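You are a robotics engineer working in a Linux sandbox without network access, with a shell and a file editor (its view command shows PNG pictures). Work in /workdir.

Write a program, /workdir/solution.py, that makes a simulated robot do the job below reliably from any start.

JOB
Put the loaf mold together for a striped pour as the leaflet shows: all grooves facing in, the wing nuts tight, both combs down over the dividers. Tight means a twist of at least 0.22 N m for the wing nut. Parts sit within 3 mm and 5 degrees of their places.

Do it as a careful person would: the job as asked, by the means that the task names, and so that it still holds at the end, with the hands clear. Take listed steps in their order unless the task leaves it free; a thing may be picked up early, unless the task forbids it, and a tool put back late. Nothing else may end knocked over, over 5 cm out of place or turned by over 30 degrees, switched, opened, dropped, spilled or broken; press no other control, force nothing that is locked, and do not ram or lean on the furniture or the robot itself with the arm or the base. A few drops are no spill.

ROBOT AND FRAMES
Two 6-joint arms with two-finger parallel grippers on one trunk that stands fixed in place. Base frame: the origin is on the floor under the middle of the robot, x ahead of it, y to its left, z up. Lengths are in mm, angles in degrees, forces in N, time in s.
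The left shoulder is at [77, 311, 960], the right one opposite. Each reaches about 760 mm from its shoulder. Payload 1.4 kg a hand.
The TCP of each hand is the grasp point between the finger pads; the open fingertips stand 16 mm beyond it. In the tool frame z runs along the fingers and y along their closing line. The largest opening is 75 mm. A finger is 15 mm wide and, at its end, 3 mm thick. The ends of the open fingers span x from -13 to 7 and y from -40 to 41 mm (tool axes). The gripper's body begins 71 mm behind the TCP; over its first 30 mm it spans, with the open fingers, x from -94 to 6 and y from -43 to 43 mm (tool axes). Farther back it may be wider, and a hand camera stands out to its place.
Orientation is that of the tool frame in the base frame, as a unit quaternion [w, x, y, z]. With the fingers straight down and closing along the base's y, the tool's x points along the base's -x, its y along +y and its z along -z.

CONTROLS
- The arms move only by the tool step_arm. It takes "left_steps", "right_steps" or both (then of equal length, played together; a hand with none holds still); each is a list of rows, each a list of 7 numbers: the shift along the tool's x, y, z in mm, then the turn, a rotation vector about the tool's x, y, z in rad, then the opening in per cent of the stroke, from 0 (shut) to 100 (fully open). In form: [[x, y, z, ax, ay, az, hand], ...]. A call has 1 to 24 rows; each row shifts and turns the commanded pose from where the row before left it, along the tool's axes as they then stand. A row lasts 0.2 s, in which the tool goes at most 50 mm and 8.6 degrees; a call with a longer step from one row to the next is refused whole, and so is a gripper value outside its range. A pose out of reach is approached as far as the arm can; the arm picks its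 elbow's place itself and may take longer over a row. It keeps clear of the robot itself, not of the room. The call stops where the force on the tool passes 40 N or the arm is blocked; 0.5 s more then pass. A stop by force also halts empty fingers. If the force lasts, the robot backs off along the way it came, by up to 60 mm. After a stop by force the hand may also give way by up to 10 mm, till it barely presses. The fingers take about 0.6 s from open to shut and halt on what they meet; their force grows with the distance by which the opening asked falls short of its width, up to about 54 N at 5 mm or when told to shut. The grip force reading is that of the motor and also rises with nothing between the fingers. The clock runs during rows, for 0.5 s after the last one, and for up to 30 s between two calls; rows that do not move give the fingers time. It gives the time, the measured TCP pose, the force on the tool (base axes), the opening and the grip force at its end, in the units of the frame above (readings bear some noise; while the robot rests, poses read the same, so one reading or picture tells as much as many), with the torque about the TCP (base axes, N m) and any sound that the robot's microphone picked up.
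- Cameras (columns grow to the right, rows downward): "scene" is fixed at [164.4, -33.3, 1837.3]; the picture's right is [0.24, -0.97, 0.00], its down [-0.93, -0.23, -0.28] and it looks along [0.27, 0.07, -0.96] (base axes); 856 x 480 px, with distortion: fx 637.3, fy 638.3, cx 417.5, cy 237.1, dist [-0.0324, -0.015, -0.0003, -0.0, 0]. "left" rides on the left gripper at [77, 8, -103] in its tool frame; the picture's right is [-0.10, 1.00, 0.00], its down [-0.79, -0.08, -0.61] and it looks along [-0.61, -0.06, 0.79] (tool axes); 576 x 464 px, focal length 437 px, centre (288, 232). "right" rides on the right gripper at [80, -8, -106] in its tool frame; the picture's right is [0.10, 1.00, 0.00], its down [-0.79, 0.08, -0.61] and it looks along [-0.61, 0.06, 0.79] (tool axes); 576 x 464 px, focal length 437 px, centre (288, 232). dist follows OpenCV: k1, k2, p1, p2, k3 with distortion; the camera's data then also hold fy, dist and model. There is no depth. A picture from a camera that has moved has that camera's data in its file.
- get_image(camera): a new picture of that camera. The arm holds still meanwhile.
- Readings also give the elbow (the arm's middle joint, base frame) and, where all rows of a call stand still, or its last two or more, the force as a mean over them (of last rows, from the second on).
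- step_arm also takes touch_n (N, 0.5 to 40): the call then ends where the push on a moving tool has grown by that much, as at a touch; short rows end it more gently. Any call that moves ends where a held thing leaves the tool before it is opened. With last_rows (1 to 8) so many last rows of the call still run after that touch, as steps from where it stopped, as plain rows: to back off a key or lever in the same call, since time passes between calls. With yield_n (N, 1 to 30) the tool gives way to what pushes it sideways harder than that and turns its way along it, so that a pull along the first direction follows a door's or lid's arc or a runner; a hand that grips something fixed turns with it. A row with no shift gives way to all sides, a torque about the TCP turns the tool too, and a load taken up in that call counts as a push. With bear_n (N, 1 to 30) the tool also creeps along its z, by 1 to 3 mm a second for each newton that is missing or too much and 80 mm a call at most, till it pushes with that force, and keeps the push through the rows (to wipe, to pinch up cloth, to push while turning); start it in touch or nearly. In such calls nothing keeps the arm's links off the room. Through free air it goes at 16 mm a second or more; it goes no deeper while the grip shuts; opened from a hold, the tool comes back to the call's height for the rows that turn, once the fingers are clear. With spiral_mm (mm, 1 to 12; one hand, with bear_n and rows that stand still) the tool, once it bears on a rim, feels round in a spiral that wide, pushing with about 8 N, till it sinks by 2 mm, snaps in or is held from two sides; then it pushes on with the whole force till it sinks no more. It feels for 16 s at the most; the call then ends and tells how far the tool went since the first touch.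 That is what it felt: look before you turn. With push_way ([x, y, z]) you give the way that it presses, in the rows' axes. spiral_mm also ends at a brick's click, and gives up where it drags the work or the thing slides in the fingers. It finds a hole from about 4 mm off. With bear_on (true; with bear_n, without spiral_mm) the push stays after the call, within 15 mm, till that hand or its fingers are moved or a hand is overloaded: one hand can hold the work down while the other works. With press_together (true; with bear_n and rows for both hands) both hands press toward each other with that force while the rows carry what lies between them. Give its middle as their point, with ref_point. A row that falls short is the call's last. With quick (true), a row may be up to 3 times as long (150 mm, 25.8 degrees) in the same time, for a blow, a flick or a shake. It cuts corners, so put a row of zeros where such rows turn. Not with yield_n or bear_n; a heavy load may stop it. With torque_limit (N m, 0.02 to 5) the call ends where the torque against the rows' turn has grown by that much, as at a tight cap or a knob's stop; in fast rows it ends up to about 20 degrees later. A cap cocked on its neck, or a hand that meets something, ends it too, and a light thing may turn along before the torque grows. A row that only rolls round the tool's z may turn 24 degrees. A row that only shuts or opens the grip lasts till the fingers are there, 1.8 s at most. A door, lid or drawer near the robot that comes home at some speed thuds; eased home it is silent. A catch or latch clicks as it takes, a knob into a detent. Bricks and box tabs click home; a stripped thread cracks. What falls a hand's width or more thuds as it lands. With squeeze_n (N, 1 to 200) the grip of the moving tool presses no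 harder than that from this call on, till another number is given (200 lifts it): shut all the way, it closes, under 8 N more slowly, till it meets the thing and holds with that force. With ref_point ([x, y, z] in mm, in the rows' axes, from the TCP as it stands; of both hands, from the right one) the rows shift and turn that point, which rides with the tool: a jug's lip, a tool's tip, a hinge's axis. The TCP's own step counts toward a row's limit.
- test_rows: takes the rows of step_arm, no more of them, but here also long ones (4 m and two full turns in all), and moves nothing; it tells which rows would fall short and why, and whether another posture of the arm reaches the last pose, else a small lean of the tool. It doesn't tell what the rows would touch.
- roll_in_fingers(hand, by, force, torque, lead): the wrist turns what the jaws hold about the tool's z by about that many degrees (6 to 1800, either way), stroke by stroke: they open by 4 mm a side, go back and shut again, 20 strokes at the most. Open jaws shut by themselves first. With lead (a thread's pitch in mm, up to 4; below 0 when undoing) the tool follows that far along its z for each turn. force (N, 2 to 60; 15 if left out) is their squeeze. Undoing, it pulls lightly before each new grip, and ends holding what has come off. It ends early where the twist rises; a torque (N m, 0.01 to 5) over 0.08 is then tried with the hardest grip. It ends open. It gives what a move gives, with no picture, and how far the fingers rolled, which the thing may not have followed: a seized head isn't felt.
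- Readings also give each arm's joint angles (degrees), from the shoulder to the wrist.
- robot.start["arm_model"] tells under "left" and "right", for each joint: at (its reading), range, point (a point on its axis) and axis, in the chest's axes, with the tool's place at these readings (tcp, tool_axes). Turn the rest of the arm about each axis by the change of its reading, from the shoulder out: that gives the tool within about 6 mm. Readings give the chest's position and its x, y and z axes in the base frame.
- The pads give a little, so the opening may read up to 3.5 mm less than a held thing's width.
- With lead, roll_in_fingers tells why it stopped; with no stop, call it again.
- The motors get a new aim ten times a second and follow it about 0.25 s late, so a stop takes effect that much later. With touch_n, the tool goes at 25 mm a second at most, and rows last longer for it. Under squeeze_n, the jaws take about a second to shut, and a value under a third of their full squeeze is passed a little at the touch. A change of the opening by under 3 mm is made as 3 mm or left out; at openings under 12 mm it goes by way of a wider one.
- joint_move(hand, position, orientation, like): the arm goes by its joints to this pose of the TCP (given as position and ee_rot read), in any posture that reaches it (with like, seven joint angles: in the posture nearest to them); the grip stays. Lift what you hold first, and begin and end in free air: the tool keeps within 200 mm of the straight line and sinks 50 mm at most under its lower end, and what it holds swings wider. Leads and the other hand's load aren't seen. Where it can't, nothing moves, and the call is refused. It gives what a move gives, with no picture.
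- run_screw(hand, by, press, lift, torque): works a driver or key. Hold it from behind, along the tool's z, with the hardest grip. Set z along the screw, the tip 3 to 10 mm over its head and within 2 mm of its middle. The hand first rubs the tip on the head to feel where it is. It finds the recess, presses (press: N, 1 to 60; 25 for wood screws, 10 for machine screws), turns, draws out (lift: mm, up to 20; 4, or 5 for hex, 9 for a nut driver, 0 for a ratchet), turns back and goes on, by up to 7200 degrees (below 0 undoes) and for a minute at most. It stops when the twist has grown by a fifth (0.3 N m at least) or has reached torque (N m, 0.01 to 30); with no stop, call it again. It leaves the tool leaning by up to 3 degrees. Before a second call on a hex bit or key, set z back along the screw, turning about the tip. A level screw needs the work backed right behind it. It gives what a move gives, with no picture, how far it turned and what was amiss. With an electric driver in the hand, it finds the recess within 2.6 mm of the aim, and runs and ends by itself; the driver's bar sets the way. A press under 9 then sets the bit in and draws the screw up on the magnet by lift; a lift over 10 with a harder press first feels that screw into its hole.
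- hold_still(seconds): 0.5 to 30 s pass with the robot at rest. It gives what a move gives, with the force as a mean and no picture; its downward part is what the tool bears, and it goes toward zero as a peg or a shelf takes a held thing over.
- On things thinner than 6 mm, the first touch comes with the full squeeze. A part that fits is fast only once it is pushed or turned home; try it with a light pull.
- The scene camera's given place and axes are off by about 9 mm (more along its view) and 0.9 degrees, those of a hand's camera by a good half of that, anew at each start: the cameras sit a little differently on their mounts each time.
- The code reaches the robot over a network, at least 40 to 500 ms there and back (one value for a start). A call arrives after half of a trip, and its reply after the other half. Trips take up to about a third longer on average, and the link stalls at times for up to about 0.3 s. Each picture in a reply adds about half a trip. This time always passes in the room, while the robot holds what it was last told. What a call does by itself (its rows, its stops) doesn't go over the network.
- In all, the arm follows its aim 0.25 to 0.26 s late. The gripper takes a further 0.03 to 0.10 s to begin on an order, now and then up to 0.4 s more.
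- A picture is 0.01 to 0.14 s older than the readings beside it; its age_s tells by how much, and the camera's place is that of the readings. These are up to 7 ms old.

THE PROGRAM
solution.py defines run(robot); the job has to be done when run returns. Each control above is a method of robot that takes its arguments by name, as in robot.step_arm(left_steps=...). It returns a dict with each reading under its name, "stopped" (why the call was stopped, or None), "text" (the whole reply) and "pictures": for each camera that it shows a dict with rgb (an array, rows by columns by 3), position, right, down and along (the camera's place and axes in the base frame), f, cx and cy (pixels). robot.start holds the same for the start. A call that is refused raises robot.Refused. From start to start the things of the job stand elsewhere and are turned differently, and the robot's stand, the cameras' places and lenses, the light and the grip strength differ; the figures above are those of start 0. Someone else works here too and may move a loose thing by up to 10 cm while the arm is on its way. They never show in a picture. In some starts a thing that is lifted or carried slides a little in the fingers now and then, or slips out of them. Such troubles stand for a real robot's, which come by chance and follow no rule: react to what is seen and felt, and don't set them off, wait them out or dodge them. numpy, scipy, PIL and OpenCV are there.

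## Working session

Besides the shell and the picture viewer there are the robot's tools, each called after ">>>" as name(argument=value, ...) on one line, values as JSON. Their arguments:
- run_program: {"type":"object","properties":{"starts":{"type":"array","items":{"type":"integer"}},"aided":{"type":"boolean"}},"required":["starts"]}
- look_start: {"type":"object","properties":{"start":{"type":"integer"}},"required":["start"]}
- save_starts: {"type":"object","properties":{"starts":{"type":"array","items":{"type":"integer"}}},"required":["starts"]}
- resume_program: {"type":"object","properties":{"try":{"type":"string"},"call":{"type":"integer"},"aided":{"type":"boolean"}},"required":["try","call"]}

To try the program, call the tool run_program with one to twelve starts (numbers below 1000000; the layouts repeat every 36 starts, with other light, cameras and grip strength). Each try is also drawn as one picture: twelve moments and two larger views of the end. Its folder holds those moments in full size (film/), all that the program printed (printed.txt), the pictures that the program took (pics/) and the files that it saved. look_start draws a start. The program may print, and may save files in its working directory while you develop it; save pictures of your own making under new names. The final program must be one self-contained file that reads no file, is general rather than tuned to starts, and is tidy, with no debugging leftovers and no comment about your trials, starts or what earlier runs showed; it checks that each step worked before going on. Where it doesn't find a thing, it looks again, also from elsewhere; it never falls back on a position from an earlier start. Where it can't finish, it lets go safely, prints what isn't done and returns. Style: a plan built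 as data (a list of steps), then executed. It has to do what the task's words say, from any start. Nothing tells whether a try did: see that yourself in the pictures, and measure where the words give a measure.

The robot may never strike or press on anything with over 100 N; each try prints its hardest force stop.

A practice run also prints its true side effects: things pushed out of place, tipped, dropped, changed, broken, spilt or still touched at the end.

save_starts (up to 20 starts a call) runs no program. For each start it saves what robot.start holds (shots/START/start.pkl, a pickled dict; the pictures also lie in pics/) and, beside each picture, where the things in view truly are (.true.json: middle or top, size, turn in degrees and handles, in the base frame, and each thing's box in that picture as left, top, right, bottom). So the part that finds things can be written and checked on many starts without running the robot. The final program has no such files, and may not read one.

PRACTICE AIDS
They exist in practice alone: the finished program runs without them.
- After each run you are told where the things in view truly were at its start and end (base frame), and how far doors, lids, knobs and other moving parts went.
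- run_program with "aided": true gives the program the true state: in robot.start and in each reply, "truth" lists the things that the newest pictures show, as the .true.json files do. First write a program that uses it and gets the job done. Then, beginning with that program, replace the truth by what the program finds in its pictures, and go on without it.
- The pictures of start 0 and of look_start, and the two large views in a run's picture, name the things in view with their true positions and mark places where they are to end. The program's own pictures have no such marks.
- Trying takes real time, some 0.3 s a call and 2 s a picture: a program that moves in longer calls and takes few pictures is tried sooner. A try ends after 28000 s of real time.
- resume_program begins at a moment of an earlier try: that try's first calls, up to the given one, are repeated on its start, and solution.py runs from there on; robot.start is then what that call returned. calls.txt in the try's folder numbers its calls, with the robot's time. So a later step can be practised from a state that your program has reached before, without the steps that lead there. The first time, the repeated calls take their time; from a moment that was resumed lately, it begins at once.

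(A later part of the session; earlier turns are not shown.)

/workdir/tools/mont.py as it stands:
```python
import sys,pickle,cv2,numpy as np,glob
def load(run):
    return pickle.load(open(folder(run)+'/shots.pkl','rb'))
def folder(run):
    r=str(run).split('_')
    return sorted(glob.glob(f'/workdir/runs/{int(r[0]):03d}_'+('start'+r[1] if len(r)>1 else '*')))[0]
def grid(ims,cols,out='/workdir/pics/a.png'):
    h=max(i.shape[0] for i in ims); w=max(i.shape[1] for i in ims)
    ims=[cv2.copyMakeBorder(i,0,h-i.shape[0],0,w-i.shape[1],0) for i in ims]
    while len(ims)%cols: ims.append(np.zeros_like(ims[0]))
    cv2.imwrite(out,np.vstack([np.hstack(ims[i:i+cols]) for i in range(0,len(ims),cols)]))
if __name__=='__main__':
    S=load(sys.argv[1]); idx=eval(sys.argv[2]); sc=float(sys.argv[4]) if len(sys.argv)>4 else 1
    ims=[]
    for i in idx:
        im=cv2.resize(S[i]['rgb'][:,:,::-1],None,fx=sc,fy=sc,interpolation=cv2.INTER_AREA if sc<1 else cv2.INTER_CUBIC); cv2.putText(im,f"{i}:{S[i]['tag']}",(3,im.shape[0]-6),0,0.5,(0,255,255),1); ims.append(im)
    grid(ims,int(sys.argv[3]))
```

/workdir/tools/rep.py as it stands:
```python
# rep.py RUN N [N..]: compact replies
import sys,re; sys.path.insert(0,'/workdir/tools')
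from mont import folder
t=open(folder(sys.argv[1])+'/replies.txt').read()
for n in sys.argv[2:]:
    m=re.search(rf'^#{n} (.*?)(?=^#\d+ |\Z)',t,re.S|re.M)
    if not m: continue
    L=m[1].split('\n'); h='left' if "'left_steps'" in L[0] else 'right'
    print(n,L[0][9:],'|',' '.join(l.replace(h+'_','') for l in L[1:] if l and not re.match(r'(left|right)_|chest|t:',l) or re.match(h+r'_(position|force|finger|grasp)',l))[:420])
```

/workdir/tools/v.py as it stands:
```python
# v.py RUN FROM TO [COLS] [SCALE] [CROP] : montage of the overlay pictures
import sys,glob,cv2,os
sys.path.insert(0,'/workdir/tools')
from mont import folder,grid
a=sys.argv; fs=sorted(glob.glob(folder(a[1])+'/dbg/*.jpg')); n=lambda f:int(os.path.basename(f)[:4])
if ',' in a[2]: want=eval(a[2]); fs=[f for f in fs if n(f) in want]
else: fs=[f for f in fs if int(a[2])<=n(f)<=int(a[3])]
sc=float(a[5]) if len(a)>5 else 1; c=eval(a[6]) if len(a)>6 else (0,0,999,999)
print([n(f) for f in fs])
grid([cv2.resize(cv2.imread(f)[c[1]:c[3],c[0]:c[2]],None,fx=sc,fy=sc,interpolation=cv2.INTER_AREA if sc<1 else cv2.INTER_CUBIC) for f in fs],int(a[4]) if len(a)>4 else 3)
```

View /workdir/runs/034_start136/film.png

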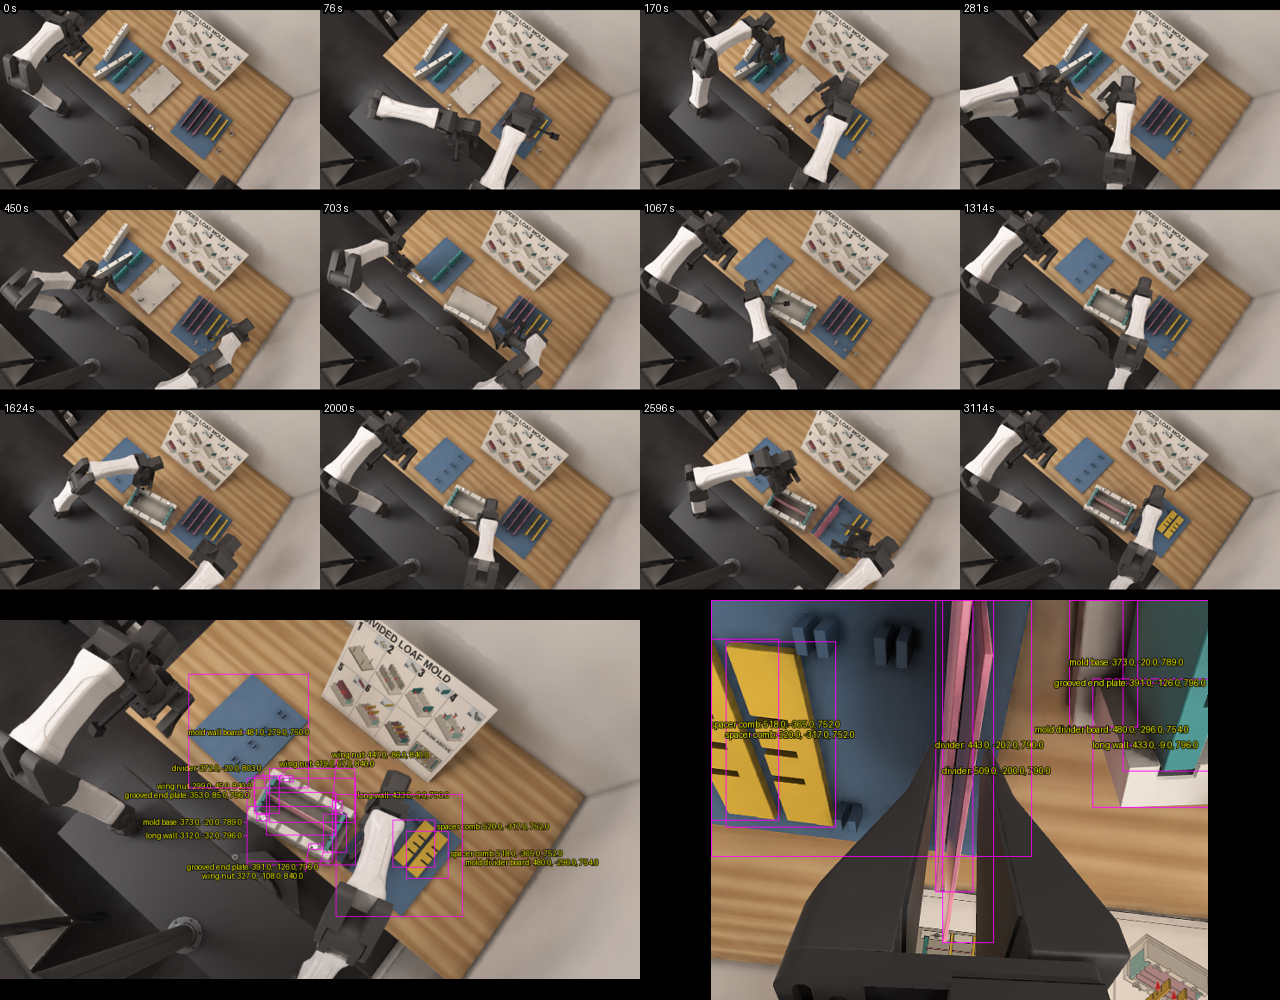

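```bash
cd /workdir && tools/m 34_136 1315 1600 | grep -v -E "line up|RECOVER|cover|examine" | cut -c1-190 | head -60; python tools/rep.py 34_136 1208 1210 1211 1212 1213 1214 1215 1216 2>&1 | cut -c1-260; python tools/v.py 34_136 1209 1232 4 0.55
```

```text
[1335] found divider [ 436.97 -197.48 797.11] 1 1.0 0.81 96 10
[1338] dropped divider [ 437.07 -201. 794.26]
[1415] found divider [316.06 -23.08 857.15] -78 1.0 0.87 101 3
[1417] dropped divider [316.07 -23.09 857.16]
[1417] found divider [343.1 -13.88 828.24] -78 1.0 0.87 115 4
[1419] TAKE divider right [ 490.34 -204.99 791.01] lean 46 [-0. -0. -1.] 3.0
[1426] at grip [-1.75 0.04 -0.55 0.12 -0.43 -0.1 ]
[1427] shut p[ 490.3 -206.2 832.6] F[ 0.8 -1.2 1.3] gap 6.2 g 53.0 
[1429] TROUBLE missed the grip on a divider
[1445] dropped divider [346.93 -11.76 818.1 ]
[1462] dropped divider [ 494.19 -202.88 791.21]
[1462] found divider [ 538.49 -240.38 785.59] 176 1.0 0.86 77 2
[1465] dropped board [ 466.48 -302.36 744.02]
[1471] dropped divider [ 539.5 -240.05 786.53]
[1476] found board [ 466.9 -302.06 744.05] 0 1.0 0.97 109 7
[1478] dropped board [ 466.89 -302.07 744.05]
[1478] found divider [ 427.59 -201.94 788.67] 1 1.0 0.84 142 6
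[1478] found board [ 464.52 -297.49 743.38] 0 1.0 0.81 155 50
[1480] dropped divider [ 427.49 -201.54 789.73]
[1480] dropped board [ 464.89 -297.23 743.56]
[1482] found board [ 467.07 -301.54 744.04] 0 1.0 0.9 117 22
[1484] found divider [ 494.22 -202.73 791.89] 180 1.0 0.86 133 10
[1491] dropped divider [ 493.96 -203.06 791.52]
[1491] found divider [ 422.91 -210.15 794.14] 178 0.99 0.85 176 55
[1493] dropped divider [ 423. -210.19 794.08]
[1495] found divider [ 496.12 -199.25 788.55] -1 1.0 0.98 137 5
[1495] found divider [ 430.42 -204.07 788.05] 179 1.0 0.94 104 15
[1500] TAKE divider right [ 429.81 -205.69 790.09] lean 13 [-0. -0. -1.] 3.0
[1508] at grip [-0.99 0.74 0.69 -0.03 -0.06 -0.02]
[1509] shut p[ 425.3 -205.6 824.6] F[ 0.4 -1.3 -0.7] gap 7.2 g 52.7 
[1511] TROUBLE missed the grip on a divider
[1516] TAKE divider right [ 493.36 -202.35 793.81] lean 13 [-0. -0. -1.] 3.0
[1523] at grip [ 0.56 0.05 1.03 -0.09 -0.18 0.07]
[1524] shut p[ 487.5 -204.2 827.6] F[-0.1 -1. 1. ] gap 6.2 g 53.0 
[1526] TROUBLE missed the grip on a divider
[1531] TAKE divider right [ 429.44 -201.31 789.77] lean 21 [-0. -0. -1.] 3.0
[1538] at grip [ 0.14 -0.4 1.32 -0.1 -0.24 -0.15]
[1539] shut p[ 423.8 -203. 823.9] F[-0.7 -2.1 2.9] gap 6.6 g 52.4 
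[1541] TROUBLE missed the grip on a divider
[1545] TAKE divider right [ 429.06 -201.22 789.7 ] lean 5 [-0. -0. -1.] 3.0
[1552] at grip [-1.15 0.37 -0.62 -0.08 -0.08 0.04]
[1553] shut p[ 422.7 -202.2 824.2] F[ 0.1 -0.8 -0.9] gap 7.4 g 52.8 
[1555] TROUBLE missed the grip on a divider
[1559] TAKE divider right [ 493.39 -201.07 792.37] lean 17 [-0. -0. -1.] 3.0
[1566] at grip [ 0.02 0.54 -0.21 -0.09 0.08 -0.09]
[1567] shut p[ 488. -202.9 828.5] F[ 0. -0.9 1.6] gap 6.1 g 52.9 
[1569] TROUBLE missed the grip on a divider
[1574] TAKE divider right [ 427.38 -200.78 789.49] lean 36 [-0. -0. -1.] 3.0
[1578] follow divider 0.78 [ 0.04 -1.45 0.12 0. -0.02 -0.2 ]
[1581] at grip [ 0.12 0.04 0.76 -0.23 -0.19 0.02]
[1582] shut p[ 423.4 -198.9 824. ] F[-0.5 -0.6 -0.9] gap 7.2 g 53.2 
[1584] TROUBLE missed the grip on a divider
[1588] TAKE divider right [ 427.27 -199.74 789.34] lean 9 [-0. -0. -1.] 3.0
[1595] at grip [-0.22 0.74 0.02 0.03 -0.09 -0.22]
[1596] shut p[ 422.6 -196. 823.3] F[-0.6 -0.5 0.3] gap 7.5 g 53.3 
[1598] TROUBLE missed the grip on a divider
[1598] STOPPED fit divider 2 missed the grip on a divider
1208 {'right_steps': 7} | position: [500.0, -250.7, 882.1] force: [0.1, -0.5, -0.2] finger_gap: 2.2 grasp_force: 52.6 right joints allow a turn about the tool's z of: [110.0, -130.0]
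1210 {'right_steps': 18} | position: [429.5, -200.9, 964.8] force: [0.4, 0.5, 0.0] finger_gap: 0.0 grasp_force: 38.2 right joints allow a turn about the tool's z of: [130.0, -110.0] heard: thud stopped in row 7 (right hand): the held thing left the tool; the c
1211 {'left_steps': 1} | position: [427.2, 142.9, 949.2] force: [-0.8, -0.6, -1.0] finger_gap: 75.0 grasp_force: 0.0 left joints allow a turn about the tool's z of: [220.0, -20.0]
1212 {'left_steps': 4, 'squeeze_n': 200} | position: [427.3, 142.9, 949.1] force: [-0.5, 0.6, 0.6] finger_gap: 75.0 grasp_force: 0.1 left joints allow a turn about the tool's z of: [220.0, -20.0]
1213 {'right_steps': 1} | position: [429.6, -201.3, 964.8] force: [1.0, -1.0, 0.4] finger_gap: 0.0 grasp_force: 37.7 right joints allow a turn about the tool's z of: [130.0, -110.0]
1214 {'right_steps': 4, 'squeeze_n': 200} | position: [429.6, -201.3, 964.8] force: [0.2, 0.8, -0.3] finger_gap: 14.1 grasp_force: 0.0 right joints allow a turn about the tool's z of: [130.0, -110.0]
1215 {'right_steps': 4} | position: [429.6, -200.6, 994.6] force: [-1.5, -1.7, -0.3] finger_gap: 14.1 grasp_force: 0.0 right joints allow a turn about the tool's z of: [130.0, -110.0]
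1216 {'right_steps': 4} | position: [429.6, -202.0, 1022.9] force: [1.0, -0.7, 0.9] finger_gap: 14.1 grasp_force: 0.0 right joints allow a turn about the tool's z of: [130.0, -110.0]
[1209, 1218, 1220, 1222, 1225, 1227, 1229, 1232]
```

View /workdir/pics/a.png

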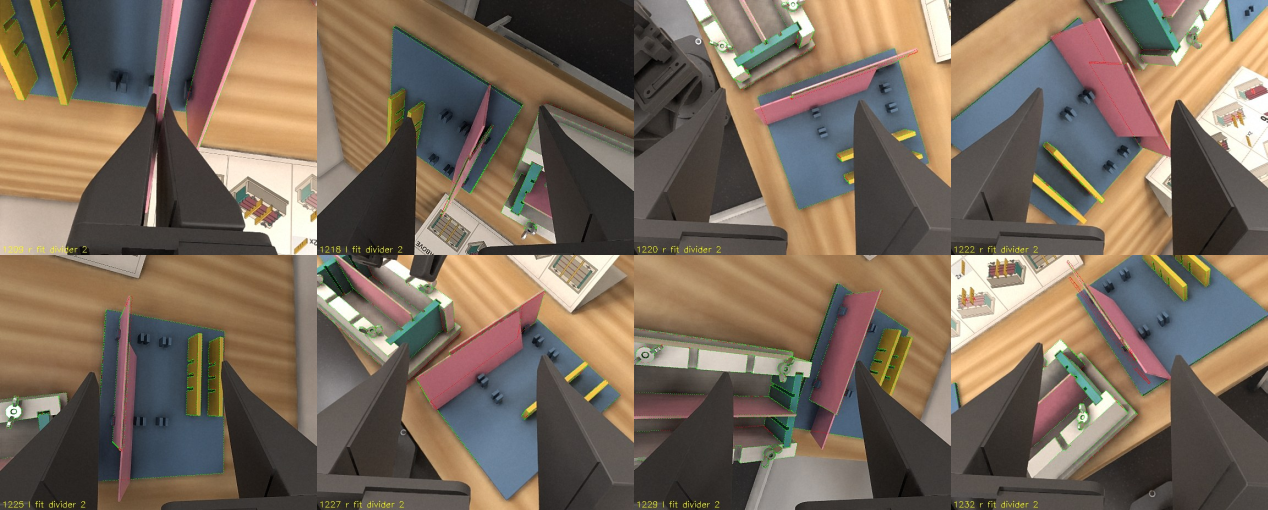

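```bash
cd /workdir && wc -l src/*.py
```

```text
   196 src/a_kin.py
   190 src/b_shapes.py
   303 src/c_fit.py
   190 src/d_belief.py
   158 src/e_space.py
   271 src/f_cell.py
   335 src/g_plan.py
   349 src/h_hands.py
   142 src/i_fitting.py
   174 src/j_nuts.py
   133 src/k_base.py
   352 src/l_survey.py
   215 src/z_job.py
  3008 total
```

```bash
cd /workdir && cat src/j_nuts.py
```

```text
# ---------------------------------------------------------------- the wing nuts

PITCH, THREAD = 1.0, STUD_TOP - WALL_TOP
WING_OPENING = 50.0
# The twist asked of a tight nut as the motors read it, their friction included.
TIGHT = 0.45
# Turned this far from the wing tips, the pads hold the hub and bear on the wings like a wrench.
ACROSS_HUB = 80


class Swing:
    """The half turn over which one arm can hold a nut on a stud by its wing tips.

    Rolls count counter-clockwise from the direction away from the shoulder. Far out, the hand leans about the tips."""

    def __init__(self, arm, stud, lean):
        self.arm, self.lean, self.away = arm, lean, heading(stud - shoulder(arm.hand))
        self.low, self.first, self.high, self.cost = -90, 90, 90, math.inf

    def pose(self, foot, roll):
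        """The tool frame for a nut whose hub stands at `foot`."""
        lean = -self.lean * math.cos(math.radians(roll))
        return pinch(foot + WING_TIPS, -Z, level(self.away + roll + 90), lean, 9.0, NUT_PAD)

    def roll_for(self, nut, offset):
        """The highest roll that puts the closing line `offset` degrees round from the wings."""
        top = self.high if offset else self.first + 8
        return top - (top + self.away + 90 - offset - heading(nut.T[:3, 0])) % 180

    def rate(self, space, stud):
        rolls, spare = np.arange(-115, 116, 5), []
        for roll in rolls:
            q = self.arm.tool.solve(self.pose(stud, roll))
            spare.append(slack(q) if slack(q) < 0 or roll % 15 else min(slack(q), space.room(q, WING_OPENING, None, 15)))
        windows = [min(spare[k - 38:k + 1]) for k in range(38, len(rolls))]
        best = int(np.argmax(windows))
        if windows[best] > 2:
            self.first, self.cost = rolls[38 + best] - 5, self.lean / 8 + 15 / windows[best]
            blocked = np.concatenate([[-120], rolls[np.array(spare) <= 2], [120]])
            self.low, self.high = blocked[blocked < self.first].max() + 5, blocked[blocked > self.first].min() - 5
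        return self


class NutRunner(Fitter):
    """Starts the nuts on their studs and turns them tight."""

    def swing(self, seat):
        stud, nuts = apply(self.base.T, seat.place), [nut for nut in self.all('nut') if nut.seat is seat]
        spaces = [self.space(arm, nuts, alone=True) for arm in self.arms.values()]
        return cheapest(Swing(space.arm, stud, lean).rate(space, stud) for space in spaces for lean in (0, 8, 16, 24))

    def on_stud(self, nut, seat, yaw, height, S):
        self.belief.put(nut, frame(turn(Z, yaw - heading(self.base.T[:3, 0])), seat.place + height * Z), self.base, S)
        nut.seat = seat

    def start_nut(self, move, seat):
        """Set the nut on the stud until it is seen to have centred itself on the thread."""
        arm, nut = move.arm, move.thing
        note('START', seat.name)

        def goal():
            return self.base.T @ move.pose @ frame(turn(Z, heading((inv(self.base.T @ move.pose) @ nut.T)[:3, 0])))

        self.bring(move, seat, self.base.T @ move.pose)
        for attempt in range(4):
            self.line_up(arm, goal, 3 + attempt, 0.7)
            self.lower(arm, shifted(goal(), -3 * Z), 2.0, free=False)
            if attempt:
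                self.stir(arm, shifted(goal(), -3 * Z), 1.5 + 0.5 * attempt)
            self.belief.loosen(nut, nut.play(0.5, 8))
            self.look_at_work(arm)
            note('   pressed', dT(self.base.T @ move.pose, nut.T), feel(self, arm))
            off = (inv(goal()) @ nut.T)[:3, 3]
            if math.hypot(np.linalg.norm(off[:2]) / 1.3, max(0, off[2] + 0.4) / 0.7) < 1:
                yaw = heading(nut.T[:3, 0])
                self.let_go(arm, nut.T, self.base, spread(1, 1))
                self.on_stud(nut, seat, yaw, -0.7, spread([0.15, 0.15, 0.6], [0.3, 0.3, 10]))
                if not self.look_at_work(arm, True, nut):
                    raise Lost(nut)
                note('   started', dT(move.pose, nut.local))
                return
        raise Trouble('a nut does not take on its thread')

    def twist_felt(self, arm):
        return float(np.array(self.reply[arm.hand + '_wrist_torque']) @ Z)

    def roll(self, swing, nut, start, end, step, lift=0.0, press=0.0, **options):
        """Lead the hand round the nut from one roll to another. Gives the reason for a stop, or None."""
        rolls = np.linspace(start, end, max(1, math.ceil(abs(end - start) / step)) + 1)[1:]
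        foot, arm = nut.T[:3, 3], swing.arm
        heights = [lift * math.sin(math.pi * (roll - start) / (end - start)) if lift else PITCH * (roll - start) / 360 - press for roll in rolls]
        return self.go({arm: [arm.tool.solve(swing.pose(foot + h * Z, roll)) for roll, h in zip(rolls, heights)]}, **options)

    def roll_of(self, swing):
        return wrap(heading(swing.arm.T[:3, 1]) - 90 - swing.away)

    def pinch_nut(self, swing, nut, offset, kind):
        """Shut the fingers on a nut, `offset` degrees round from its wing tips. Gives the roll at which that is."""
        arm, width = swing.arm, 2 * HUB_RADIUS if offset else WING_SPAN
        for attempt in range(6):
            roll = swing.roll_for(nut, offset)
            if abs(roll - self.roll_of(swing)) > 12:
                self.roll(swing, nut, self.roll_of(swing), roll, 7.5, 4.0, opening=WING_OPENING)
            else:
                self.slide(arm, swing.pose(nut.T[:3, 3], roll), opening=WING_OPENING)
            self.belief.loosen(self.base, self.base.play(0.2, 0.1))
            seen = self.expect(arm, self.base, nut)
            mm = apart(arm.T, swing.pose(nut.T[:3, 3], self.roll_of(swing)))[0]
            skew = wrap(heading(nut.T[:3, 0]) - heading(arm.T[:3, 1]) + offset, 180)
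            if (mm < 2.0 and abs(skew) < 9) or attempt >= 3:
                self.shut(arm, kind)
                note('   wings', nut in seen, round(mm, 1), 'skew', round(skew), 'height', round(nut.local[2, 3] - STUD_TOP, 2), 'roll', round(roll), 'gap', arm.gap)
                if abs(arm.gap - width) < 5:
                    return self.roll_of(swing)
                self.fingers(arm, WING_OPENING)
                self.belief.loosen(nut, spread([0, 0, 0.3], [0, 0, 25]))
        raise Trouble('cannot get hold of the wings of a nut')

    def release_nut(self, swing, nut, offset, start):
        arm, turned = swing.arm, start - self.roll_of(swing)
        self.on_stud(nut, nut.seat, heading(arm.T[:3, 1]) - offset, nut.local[2, 3] - STUD_TOP - PITCH * turned / 360,
                     spread([0.15, 0.15, 0.3], [0.3, 0.3, 8]))
        self.go({arm: [arm.q]}, free=False)
        self.fingers(arm, WING_OPENING, squeeze_n=200)

    def run_down(self, swing, nut):
        """Turn the nut by its wing tips, half a turn at a time, until it bears on the wall."""
        for _ in range(int(2 * THREAD / PITCH) + 10):
            roll = self.pinch_nut(swing, nut, 0, 'wings')
            left = nut.local[2, 3] - WALL_TOP
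            stopped = self.roll(swing, nut, roll, max(swing.low + 5, swing.first - 180), 7.5 if left > 1.5 else 4.0,
                                press=2.5 if left > THREAD - 2 else 0.5, free=False, torque_limit=0.25)
            note('   stroke', round(self.roll_of(swing)), feel(self, swing.arm))
            resists = stopped or self.twist_felt(swing.arm) > 0.16
            self.release_nut(swing, nut, 0, roll)
            if resists and left < 1.5:
                return
        raise Trouble('a nut does not run down its thread')

    def wrench(self, swing, nut, offset):
        """Wind the nut on in small steps. True once it bears the twist that counts as tight."""
        arm, tight = swing.arm, False
        if swing.roll_for(nut, offset) < swing.low + 15:
            return False
        start = self.pinch_nut(swing, nut, offset, 'wrench')
        while not tight and self.roll_of(swing) > max(swing.low, start - (90 if offset else 22)):
            aim = turned_about(arm.aim, turn(Z, -4), nut.T[:3, 3])
            if slack(inverse(arm.hand, aim)) < 0 or self.send({arm: [(aim, 0.0)] * 4}):
                break
            note('      wind', round(self.roll_of(swing), 1), feel(self, arm))
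            tight = self.twist_felt(arm) > TIGHT
        self.release_nut(swing, nut, offset - 10 if offset else 0, start)
        return tight

    def tighten(self, seat):
        nut, swing = next(nut for nut in self.all('nut') if nut.seat is seat), self.swing(seat)
        if swing is None:
            raise Trouble(f'{seat.name} cannot be turned from here')
        arm = swing.arm
        note('TIGHTEN', seat.name, arm.hand, swing.lean, swing.low, swing.first, swing.high)
        poses = [swing.pose(nut.T[:3, 3], roll) for roll in range(swing.low, swing.high, 30)]
        self.reach(arm, shifted(swing.pose(nut.T[:3, 3], swing.roll_for(nut, 0)), 22 * Z), WING_OPENING, poses)
        self.expect(arm, self.base, nut)
        for _ in range(3):
            self.run_down(swing, nut)
            if any(self.wrench(swing, nut, offset) for offset in (ACROSS_HUB, 0, ACROSS_HUB)):
                self.slide(arm, shifted(arm.T, 25 * Z))
                self.belief.loosen(self.base, self.base.play(1, 1))
                self.expect(arm, self.base, nut)
                note('   tight', round(nut.local[2, 3] - WALL_TOP, 2))
                return
        raise Trouble(f'{seat.name} does not get tight')
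```

```bash
cd /workdir && cat src/d_belief.py src/e_space.py
```

```text
# ---------------------------------------------------------------- what is believed about the world

class Thing:
    """A part, a board or a camera, placed in the world or on a parent."""

    size = 6

    def __init__(self, kind, local, parent=None):
        self.kind, self.shape, self.local, self.parent = kind, SHAPES.get(kind), local, parent
        self.sightings = self.misses = self.failures = self.votes = 0
        self.seat, self.nominal, self.ends, self.drawn, self.eyes = None, None, np.zeros(2), False, []

    @property
    def T(self):
        return self.local if self.parent is None else self.parent.T @ self.local

    @property
    def middle(self):
        return apply(self.T, self.shape.middle)

    @property
    def held(self):
        return isinstance(self.parent, Tool)

    def nudge(self, x):
        self.local = self.local @ untwist(x)

    def play(self, mm, degrees):
        """Covariance of a slip between the pads, or of a shift on what the thing stands on."""
        if self.held:
            firm = 0.6 if self.kind == 'nut' else 0.08
            return spread(mm * np.array([1, firm, 1]), degrees * np.array([firm, 1, firm]), inv(self.local) @ frame(None, 5 * Z))
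        if self.kind == 'nut' and self.T[2, 2] < 0.8:
            return spread(mm * np.array([1, 0.7, 1]), degrees * np.array([1.5, 1, 1.5]), frame(None, 5 * Z))
        return spread(mm * np.array([1, 1, 0.05]), degrees * np.array([0.05, 0.05, 1]), frame(self.T[:3, :3].T, self.shape.middle))


class Tool:
    """A hand's true frame: its joint readings, corrected by a model of the arm's errors."""

    size = 28
    OFFSET, PLAY, SAG, STAND, FINGERS = slice(0, 6), slice(6, 12), slice(12, 16), slice(16, 22), slice(22, 28)
    PLAY_SPREAD = 0.12
    SPREAD = np.concatenate([[1, 1.2, 1.2, 2, 2, 2.5], [PLAY_SPREAD] * 6, [0.04, 0.06, 0.3, 0.4],
                             [7, 5, 5], np.radians([0.3, 0.5, 0.3]), [1.5] * 3, np.radians([0.4] * 3)])

    def __init__(self, hand, q):
        self.hand, self.q, self.load, self.parent = hand, q, 0.0, None
        self.errors = np.zeros(self.size)
        self.errors[self.SAG] = 0.05, 0.08, 0.4, 0.5
        self.nudge(0)

    def nudge(self, x):
        self.errors = self.errors + x
        self.stand = frame(None, shoulder(self.hand)) @ untwist(self.errors[self.STAND]) @ frame(None, -shoulder(self.hand))
        self.fingers = untwist(self.errors[self.FINGERS])
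        self.T = self.place(self.q)

    def torques(self, q):
        """Rough gravity torques in N m on the second to the fifth joint."""
        a = np.radians(q)
        pitch, yaw = a[1] + a[2] + a[3] - math.pi, a[4] - math.pi / 2
        hand = 0.65 + 1.7 * self.load
        wrist = -(1.0 + 0.7 * self.load + hand * math.cos(yaw)) * math.sin(pitch) + 0.1
        elbow = wrist + (4.5 + 2.5 * self.load) * math.sin(a[1] + a[2] - FORE_BEND)
        return np.array([elbow + (7.6 + 2.6 * self.load) * math.sin(a[1]), elbow, wrist, -hand * math.sin(yaw) * math.cos(pitch)])

    def bend(self, q):
        bend = self.errors[self.OFFSET] + self.errors[self.PLAY]
        bend[1:5] += self.errors[self.SAG] * self.torques(q)
        return bend

    def bent(self, q):
        return q + self.bend(q + self.bend(q))

    def place(self, q):
        """The true tool frame at these joint readings."""
        return self.stand @ forward(self.hand, self.bent(q)) @ self.fingers

    def solve(self, T):
        """The joint readings at which the tool truly stands at T, or None."""
        bent = inverse(self.hand, inv(self.stand) @ T @ inv(self.fingers))
        return None if bent is None else bent - self.bend(bent)

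    def basis(self):
        """How the tool frame moves with each error."""
        bent = self.bent(self.q)
        T, points, axes = chain(self.hand, bent)
        joints = np.radians(np.vstack([(np.cross(axes, T[:3, 3] - points) @ T[:3, :3]).T, (axes @ T[:3, :3]).T]))
        stand = adjoint(inv(T) @ frame(None, shoulder(self.hand)))
        return np.hstack([joints, joints, joints[:, 1:5] * self.torques(bent), stand, np.eye(6)])


class Belief:
    """A Kalman filter over the arms' errors, the cameras' mounts and the poses of all things."""

    def __init__(self):
        self.nodes, self.P = [], np.zeros((0, 0))

    def slot(self, node):
        start = sum(n.size for n in self.nodes[:self.nodes.index(node)])
        return slice(start, start + node.size)

    def add(self, node, S):
        self.nodes.append(node)
        self.P = np.pad(self.P, (0, node.size))
        self.loosen(node, S)
        return node

    def remove(self, node):
        slot = self.slot(node)
        self.P = np.delete(np.delete(self.P, slot, 0), slot, 1)
        self.nodes.remove(node)

    def loosen(self, node, S):
        slot = self.slot(node)
        self.P[slot, slot] += S

    def put(self, thing, local, parent, S):
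        """Forget where a thing was; it now stands at `local` on `parent`."""
        slot = self.slot(thing)
        self.P[slot], self.P[:, slot] = 0, 0
        self.P[slot, slot] = S
        thing.local, thing.parent, thing.misses = local, parent, 0

    def reframe(self, thing, F):
        """The thing is turned by F within the same outline."""
        slot, A = self.slot(thing), adjoint(inv(F))
        self.P[slot] = A @ self.P[slot]
        self.P[:, slot] = self.P[:, slot] @ A.T
        thing.local = thing.local @ F

    def follow(self, tool, q):
        """Joints that have moved take up their play anew."""
        kept = np.exp(-np.abs(q - tool.q) / 1.5)
        start = self.slot(tool).start
        offset, play = start + np.arange(6), start + 6 + np.arange(6)
        self.P[play] *= kept[:, None]
        self.P[:, play] *= kept
        self.P[play, play] += (1 - kept ** 2) * Tool.PLAY_SPREAD ** 2
        self.P[offset, offset] += (1 - kept) ** 4 * 0.02 ** 2
        tool.errors[Tool.PLAY] *= kept
        tool.q = q
        tool.nudge(0)

    def jacobian(self, node):
        C = np.zeros((6, len(self.P)))
        if isinstance(node, Tool):
            C[:, self.slot(node)] = node.basis()
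            return C
        if node.parent is not None:
            C = adjoint(inv(node.local)) @ self.jacobian(node.parent)
        if node in self.nodes:
            C[:, self.slot(node)] = np.eye(6)
        return C

    def relative(self, node, anchor):
        """How a node's pose in the anchor's frame moves with the state."""
        return self.jacobian(node) - adjoint(inv(node.T) @ anchor.T) @ self.jacobian(anchor)

    def covariance(self, node, anchor):
        C = self.relative(node, anchor)
        return C @ self.P @ C.T

    def absorb(self, C, S, shift, information):
        """Take in a pose that was fitted under the covariance S of the function C of the state."""
        PC = self.P @ C.T
        x = PC @ np.linalg.solve(S, shift)
        self.P -= PC @ information @ np.linalg.solve(np.eye(len(S)) + S @ information, PC.T)
        self.P = (self.P + self.P.T) / 2
        for node in self.nodes:
            node.nudge(x[self.slot(node)])

    def ground(self, thing, z):
        """Take in that a thing rests on a floor at this height, unless it plainly does not."""
        foot = thing.shape.lowest(-thing.T[2, :3])
        C = (thing.T[2, :3] @ adjoint(frame(None, -foot))[:3] @ self.jacobian(thing))[None]
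        S, miss = C @ self.P @ C.T, z - apply(thing.T, foot)[2]
        if abs(miss) < 4 + math.sqrt(S[0, 0]):
            self.absorb(C, S, S[0] / (S[0] + 1) * miss, np.eye(1))

    def measure(self, view, thing, solids, trace):
        """Fit a thing in a view; gives the match and a function that takes it in."""
        C = self.relative(thing, view.camera)
        floor = spread(0.3 * trace.scale, 0.05, frame(None, trace.points.mean(0)))
        S = C @ self.P @ C.T + floor
        found = Match(view, thing.shape, thing.T, S, solids, trace)
        return found, lambda: self.absorb(C, S, found.shift, found.information)


# ---------------------------------------------------------------- free space

STAND = np.array([[[-75, -415, 808], [166, 415, 896]], [[-70, -45, 896], [15, 45, 1400]], [[-110, -150, 1330], [90, 150, 1600]]], float)
NO_BOXES = np.zeros((0, 15))
NEXT, AFTER = [1, 2, 0], [2, 0, 1]


def placed(boxes, T):
    """Boxes as rows of centre, half size and axes."""
    return np.hstack([apply(T, boxes.mean(1)), (boxes[:, 1] - boxes[:, 0]) / 2, np.tile(T[:3, :3].ravel(), (len(boxes), 1))])


def tops(rows):
    return rows[:, 2] + (np.abs(rows[:, 12:]) * rows[:, 3:6]).sum(1)


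def separation(A, B, enough=40.0):
    """The least distance between two sets of boxes, up to `enough`; below 0 they overlap."""
    Rb = B[:, 6:].reshape(-1, 3, 3)
    outside = np.maximum(np.abs((A[None, :, :3] - B[:, None, :3]) @ Rb) - B[:, None, 3:6], 0)
    j, i = np.nonzero(np.sqrt((outside ** 2).sum(-1)) - np.sqrt((A[:, 3:6] ** 2).sum(1)) < enough)
    if not len(i):
        return enough
    Ra, a, b = A[i, 6:].reshape(-1, 3, 3), A[i, 3:6, None], B[j, None, 3:6]
    R = Ra.transpose(0, 2, 1) @ Rb[j]
    t = Ra.transpose(0, 2, 1) @ (B[j, :3] - A[i, :3])[..., None]
    Q = np.abs(R)
    faces_a = np.abs(t[..., 0]) - a[..., 0] - (Q * b).sum(2)
    faces_b = np.abs((t * R).sum(1)) - b[:, 0] - (Q * a).sum(1)
    crossed = (np.abs(t[:, AFTER] * R[:, NEXT] - t[:, NEXT] * R[:, AFTER]) - a[:, NEXT] * Q[:, AFTER] - a[:, AFTER] * Q[:, NEXT]
               - b[..., NEXT] * Q[..., AFTER] - b[..., AFTER] * Q[..., NEXT] - 0.01) / np.sqrt(np.maximum(1 - R ** 2, 1e-6))
    return min(enough, float(np.maximum(np.maximum(faces_a, faces_b).max(1), crossed.max((1, 2))).min()))


class Table:
    """The table top, found by where the wood begins. Walls stand behind it and to its right, clear of the robot."""

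    SIZE, CELL, LOW, STEP = np.array([700, 1260]), 5, np.array([100, -820]), 12

    def __init__(self):
        x, y = np.meshgrid(np.arange(self.LOW[0], 800, self.CELL), np.arange(self.LOW[1], 600, self.CELL), indexing='ij')
        self.points = np.stack([x, y, np.full(x.shape, TABLE)], -1)
        self.wood, self.weight, self.near, self.right = np.zeros(x.shape), np.ones(x.shape), None, None

    def add(self, view, weight):
        uv, shown = view.project(self.points), view.shows(self.points)
        weight = lookup(np.float32(weight * np.ones(view.size[::-1])), uv) * shown
        self.wood += weight * (lookup(view.share['wood'] + view.share['blue'], uv) - 0.5)
        self.weight += weight
        mean, step = self.wood / self.weight, np.repeat([-1, 1], self.STEP)
        along_x, along_y = (np.correlate(profile, step)[:count] for profile, count in ((mean[:, 70:].sum(1), 45), (mean[40:].sum(0), 56)))
        self.near, self.right = self.LOW + self.CELL * (np.array([along_x.argmax(), along_y.argmax()]) + self.STEP - 0.5)

    def inset(self, points):
        """How far points lie inside the table's edges."""
        p = np.asarray(points)[..., :2] - [self.near, self.right]
        return np.minimum(p, self.SIZE - p).min(-1)

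    def boxes(self):
        far, left = np.array([self.near, self.right]) + self.SIZE
        return placed(np.array([[[self.near - 30, self.right, TABLE - 60], [far, left + 30, TABLE]],
                                [[-FAR, self.right - 300, 0], [far, self.right + 5, 2000]],
                                [[far, self.right, 0], [far + 300, left, 2000]],
                                [[0, left + 130, 0], [far, left + 400, 2000]]]), np.eye(4))


def links(hand, q):
    """Boxes round the shoulder, upper arm, forearm and wrist."""
    _, points, axes = chain(hand, q)
    rows = []
    for a, b, half in ((points[0] - 60 * Z, points[0] + Z, 42), (points[1], points[2], 42), (points[2], points[3], 46), (points[3], points[4], 50)):
        way = unit(b - a)
        R = np.column_stack([np.cross(axes[1], way), axes[1], way])
        rows.append(np.concatenate([(a + b) / 2, [half, half, np.linalg.norm(b - a) / 2 + 35], R.ravel()]))
    return np.array(rows)


class Space:
    """What one arm has to keep clear of."""

    def __init__(self, arm, obstacles):
        self.arm, self.obstacles = arm, obstacles

    def room(self, q, gap, load=None, enough=40.0):
        """Clearance of the whole arm at these joint readings; `load` is a carried (shape, pose in the hand)."""
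        T = self.arm.tool.place(q)
        own = links(self.arm.hand, q)
        hand = placed(self.arm.hull(gap), T)
        if load is not None:
            hand = np.vstack([hand, placed(load[0].hull, T @ load[1])])
        return min(separation(np.vstack([hand, own[2:]]), self.obstacles, enough), separation(hand, own[:2], enough) + 10)

    def grazing(self):
        """The same space for fingertips that are meant to come down to the table or a board."""
        rows = self.obstacles.copy()
        rows[tops(rows) < TABLE + BOARD_THICK + 3, 2] -= 4
        return Space(self.arm, rows)

    def fits(self, T, gap, margin):
        q = self.arm.tool.solve(T)
        return slack(q) > 3 and self.room(q, gap, None, margin + 1) > margin

    def route(self, start, goal, gap, load, table, margin):
        """Joint waypoints from start to goal, or None. Close to either end, less clearance is asked for.

        If a table is given, the hand stays over it."""
        tool = self.arm.tool
        ends = [(tool.place(q), self.room(q, gap, load)) for q in (start, goal)]
        inset = table and min([75] + [table.inset(end[:3, 3]) for end, _ in ends]) - 15

        def passable(a, b):
            n = int(np.abs(b - a) @ [0.5, 0.5, 0.4, 0.25, 0.2, 0.15]) + 2
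            for s in np.random.default_rng(0).permutation(np.linspace(0, 1, n)):
                q = a + s * (b - a)
                T = tool.place(q)
                need = min([margin] + [room - 2 + 0.12 * np.dot(apart(T, end), [1, 1]) for end, room in ends])
                if (table and table.inset(T[:3, 3]) < inset) or self.room(q, gap, load, need + 1) < need:
                    return False
            return True

        nodes = [start, goal]
        for q, (T, _) in zip((start, goal), ends):
            inward = unit((shoulder(self.arm.hand) - T[:3, 3]) * [1, 1, 0])
            for up, back in ((35, 0), (70, 0), (110, 0), (160, 0), (40, 40), (80, 60), (140, 70), (200, 90), (60, -60), (170, -70), (240, -60)):
                nodes.append(tool.solve(shifted(T, up * Z + back * inward)))
        rng = np.random.default_rng(0)
        for extra in (0, 25, 60):
            nodes = [q for q in nodes[2:] + [(start + goal) / 2 + rng.normal([0, -10, -5, 0, 0, 0], [25, 15, 20, 20, 20, 40]) for _ in range(extra)]
                     if slack(q) > 2 and self.room(q, gap, load) > min(margin, ends[0][1] + 5, ends[1][1] + 5)]
            nodes = [start, goal] + nodes
            path = shortest(nodes, passable)
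            if path:
                return path
        return None


def shortest(nodes, passable):
    """The shortest chain from the first node to the second; links are tested only when they come up."""
    Q = np.array(nodes) * [1, 1, 1, 0.5, 0.5, 0.25]
    cost = np.linalg.norm(Q[:, None] - Q[None], axis=-1) + 8
    good = set()
    for _ in range(150):
        distance, before = dijkstra(cost, indices=0, return_predecessors=True)
        if not np.isfinite(distance[1]):
            return None
        order = [1]
        while order[0]:
            order.insert(0, before[order[0]])
        for i, j in zip(order, order[1:]):
            if (i, j) not in good and not passable(nodes[i], nodes[j]):
                cost[i, j] = cost[j, i] = 0
                break
            good.add((i, j))
        else:
            return [nodes[i] for i in order[1:]]
    return None
```

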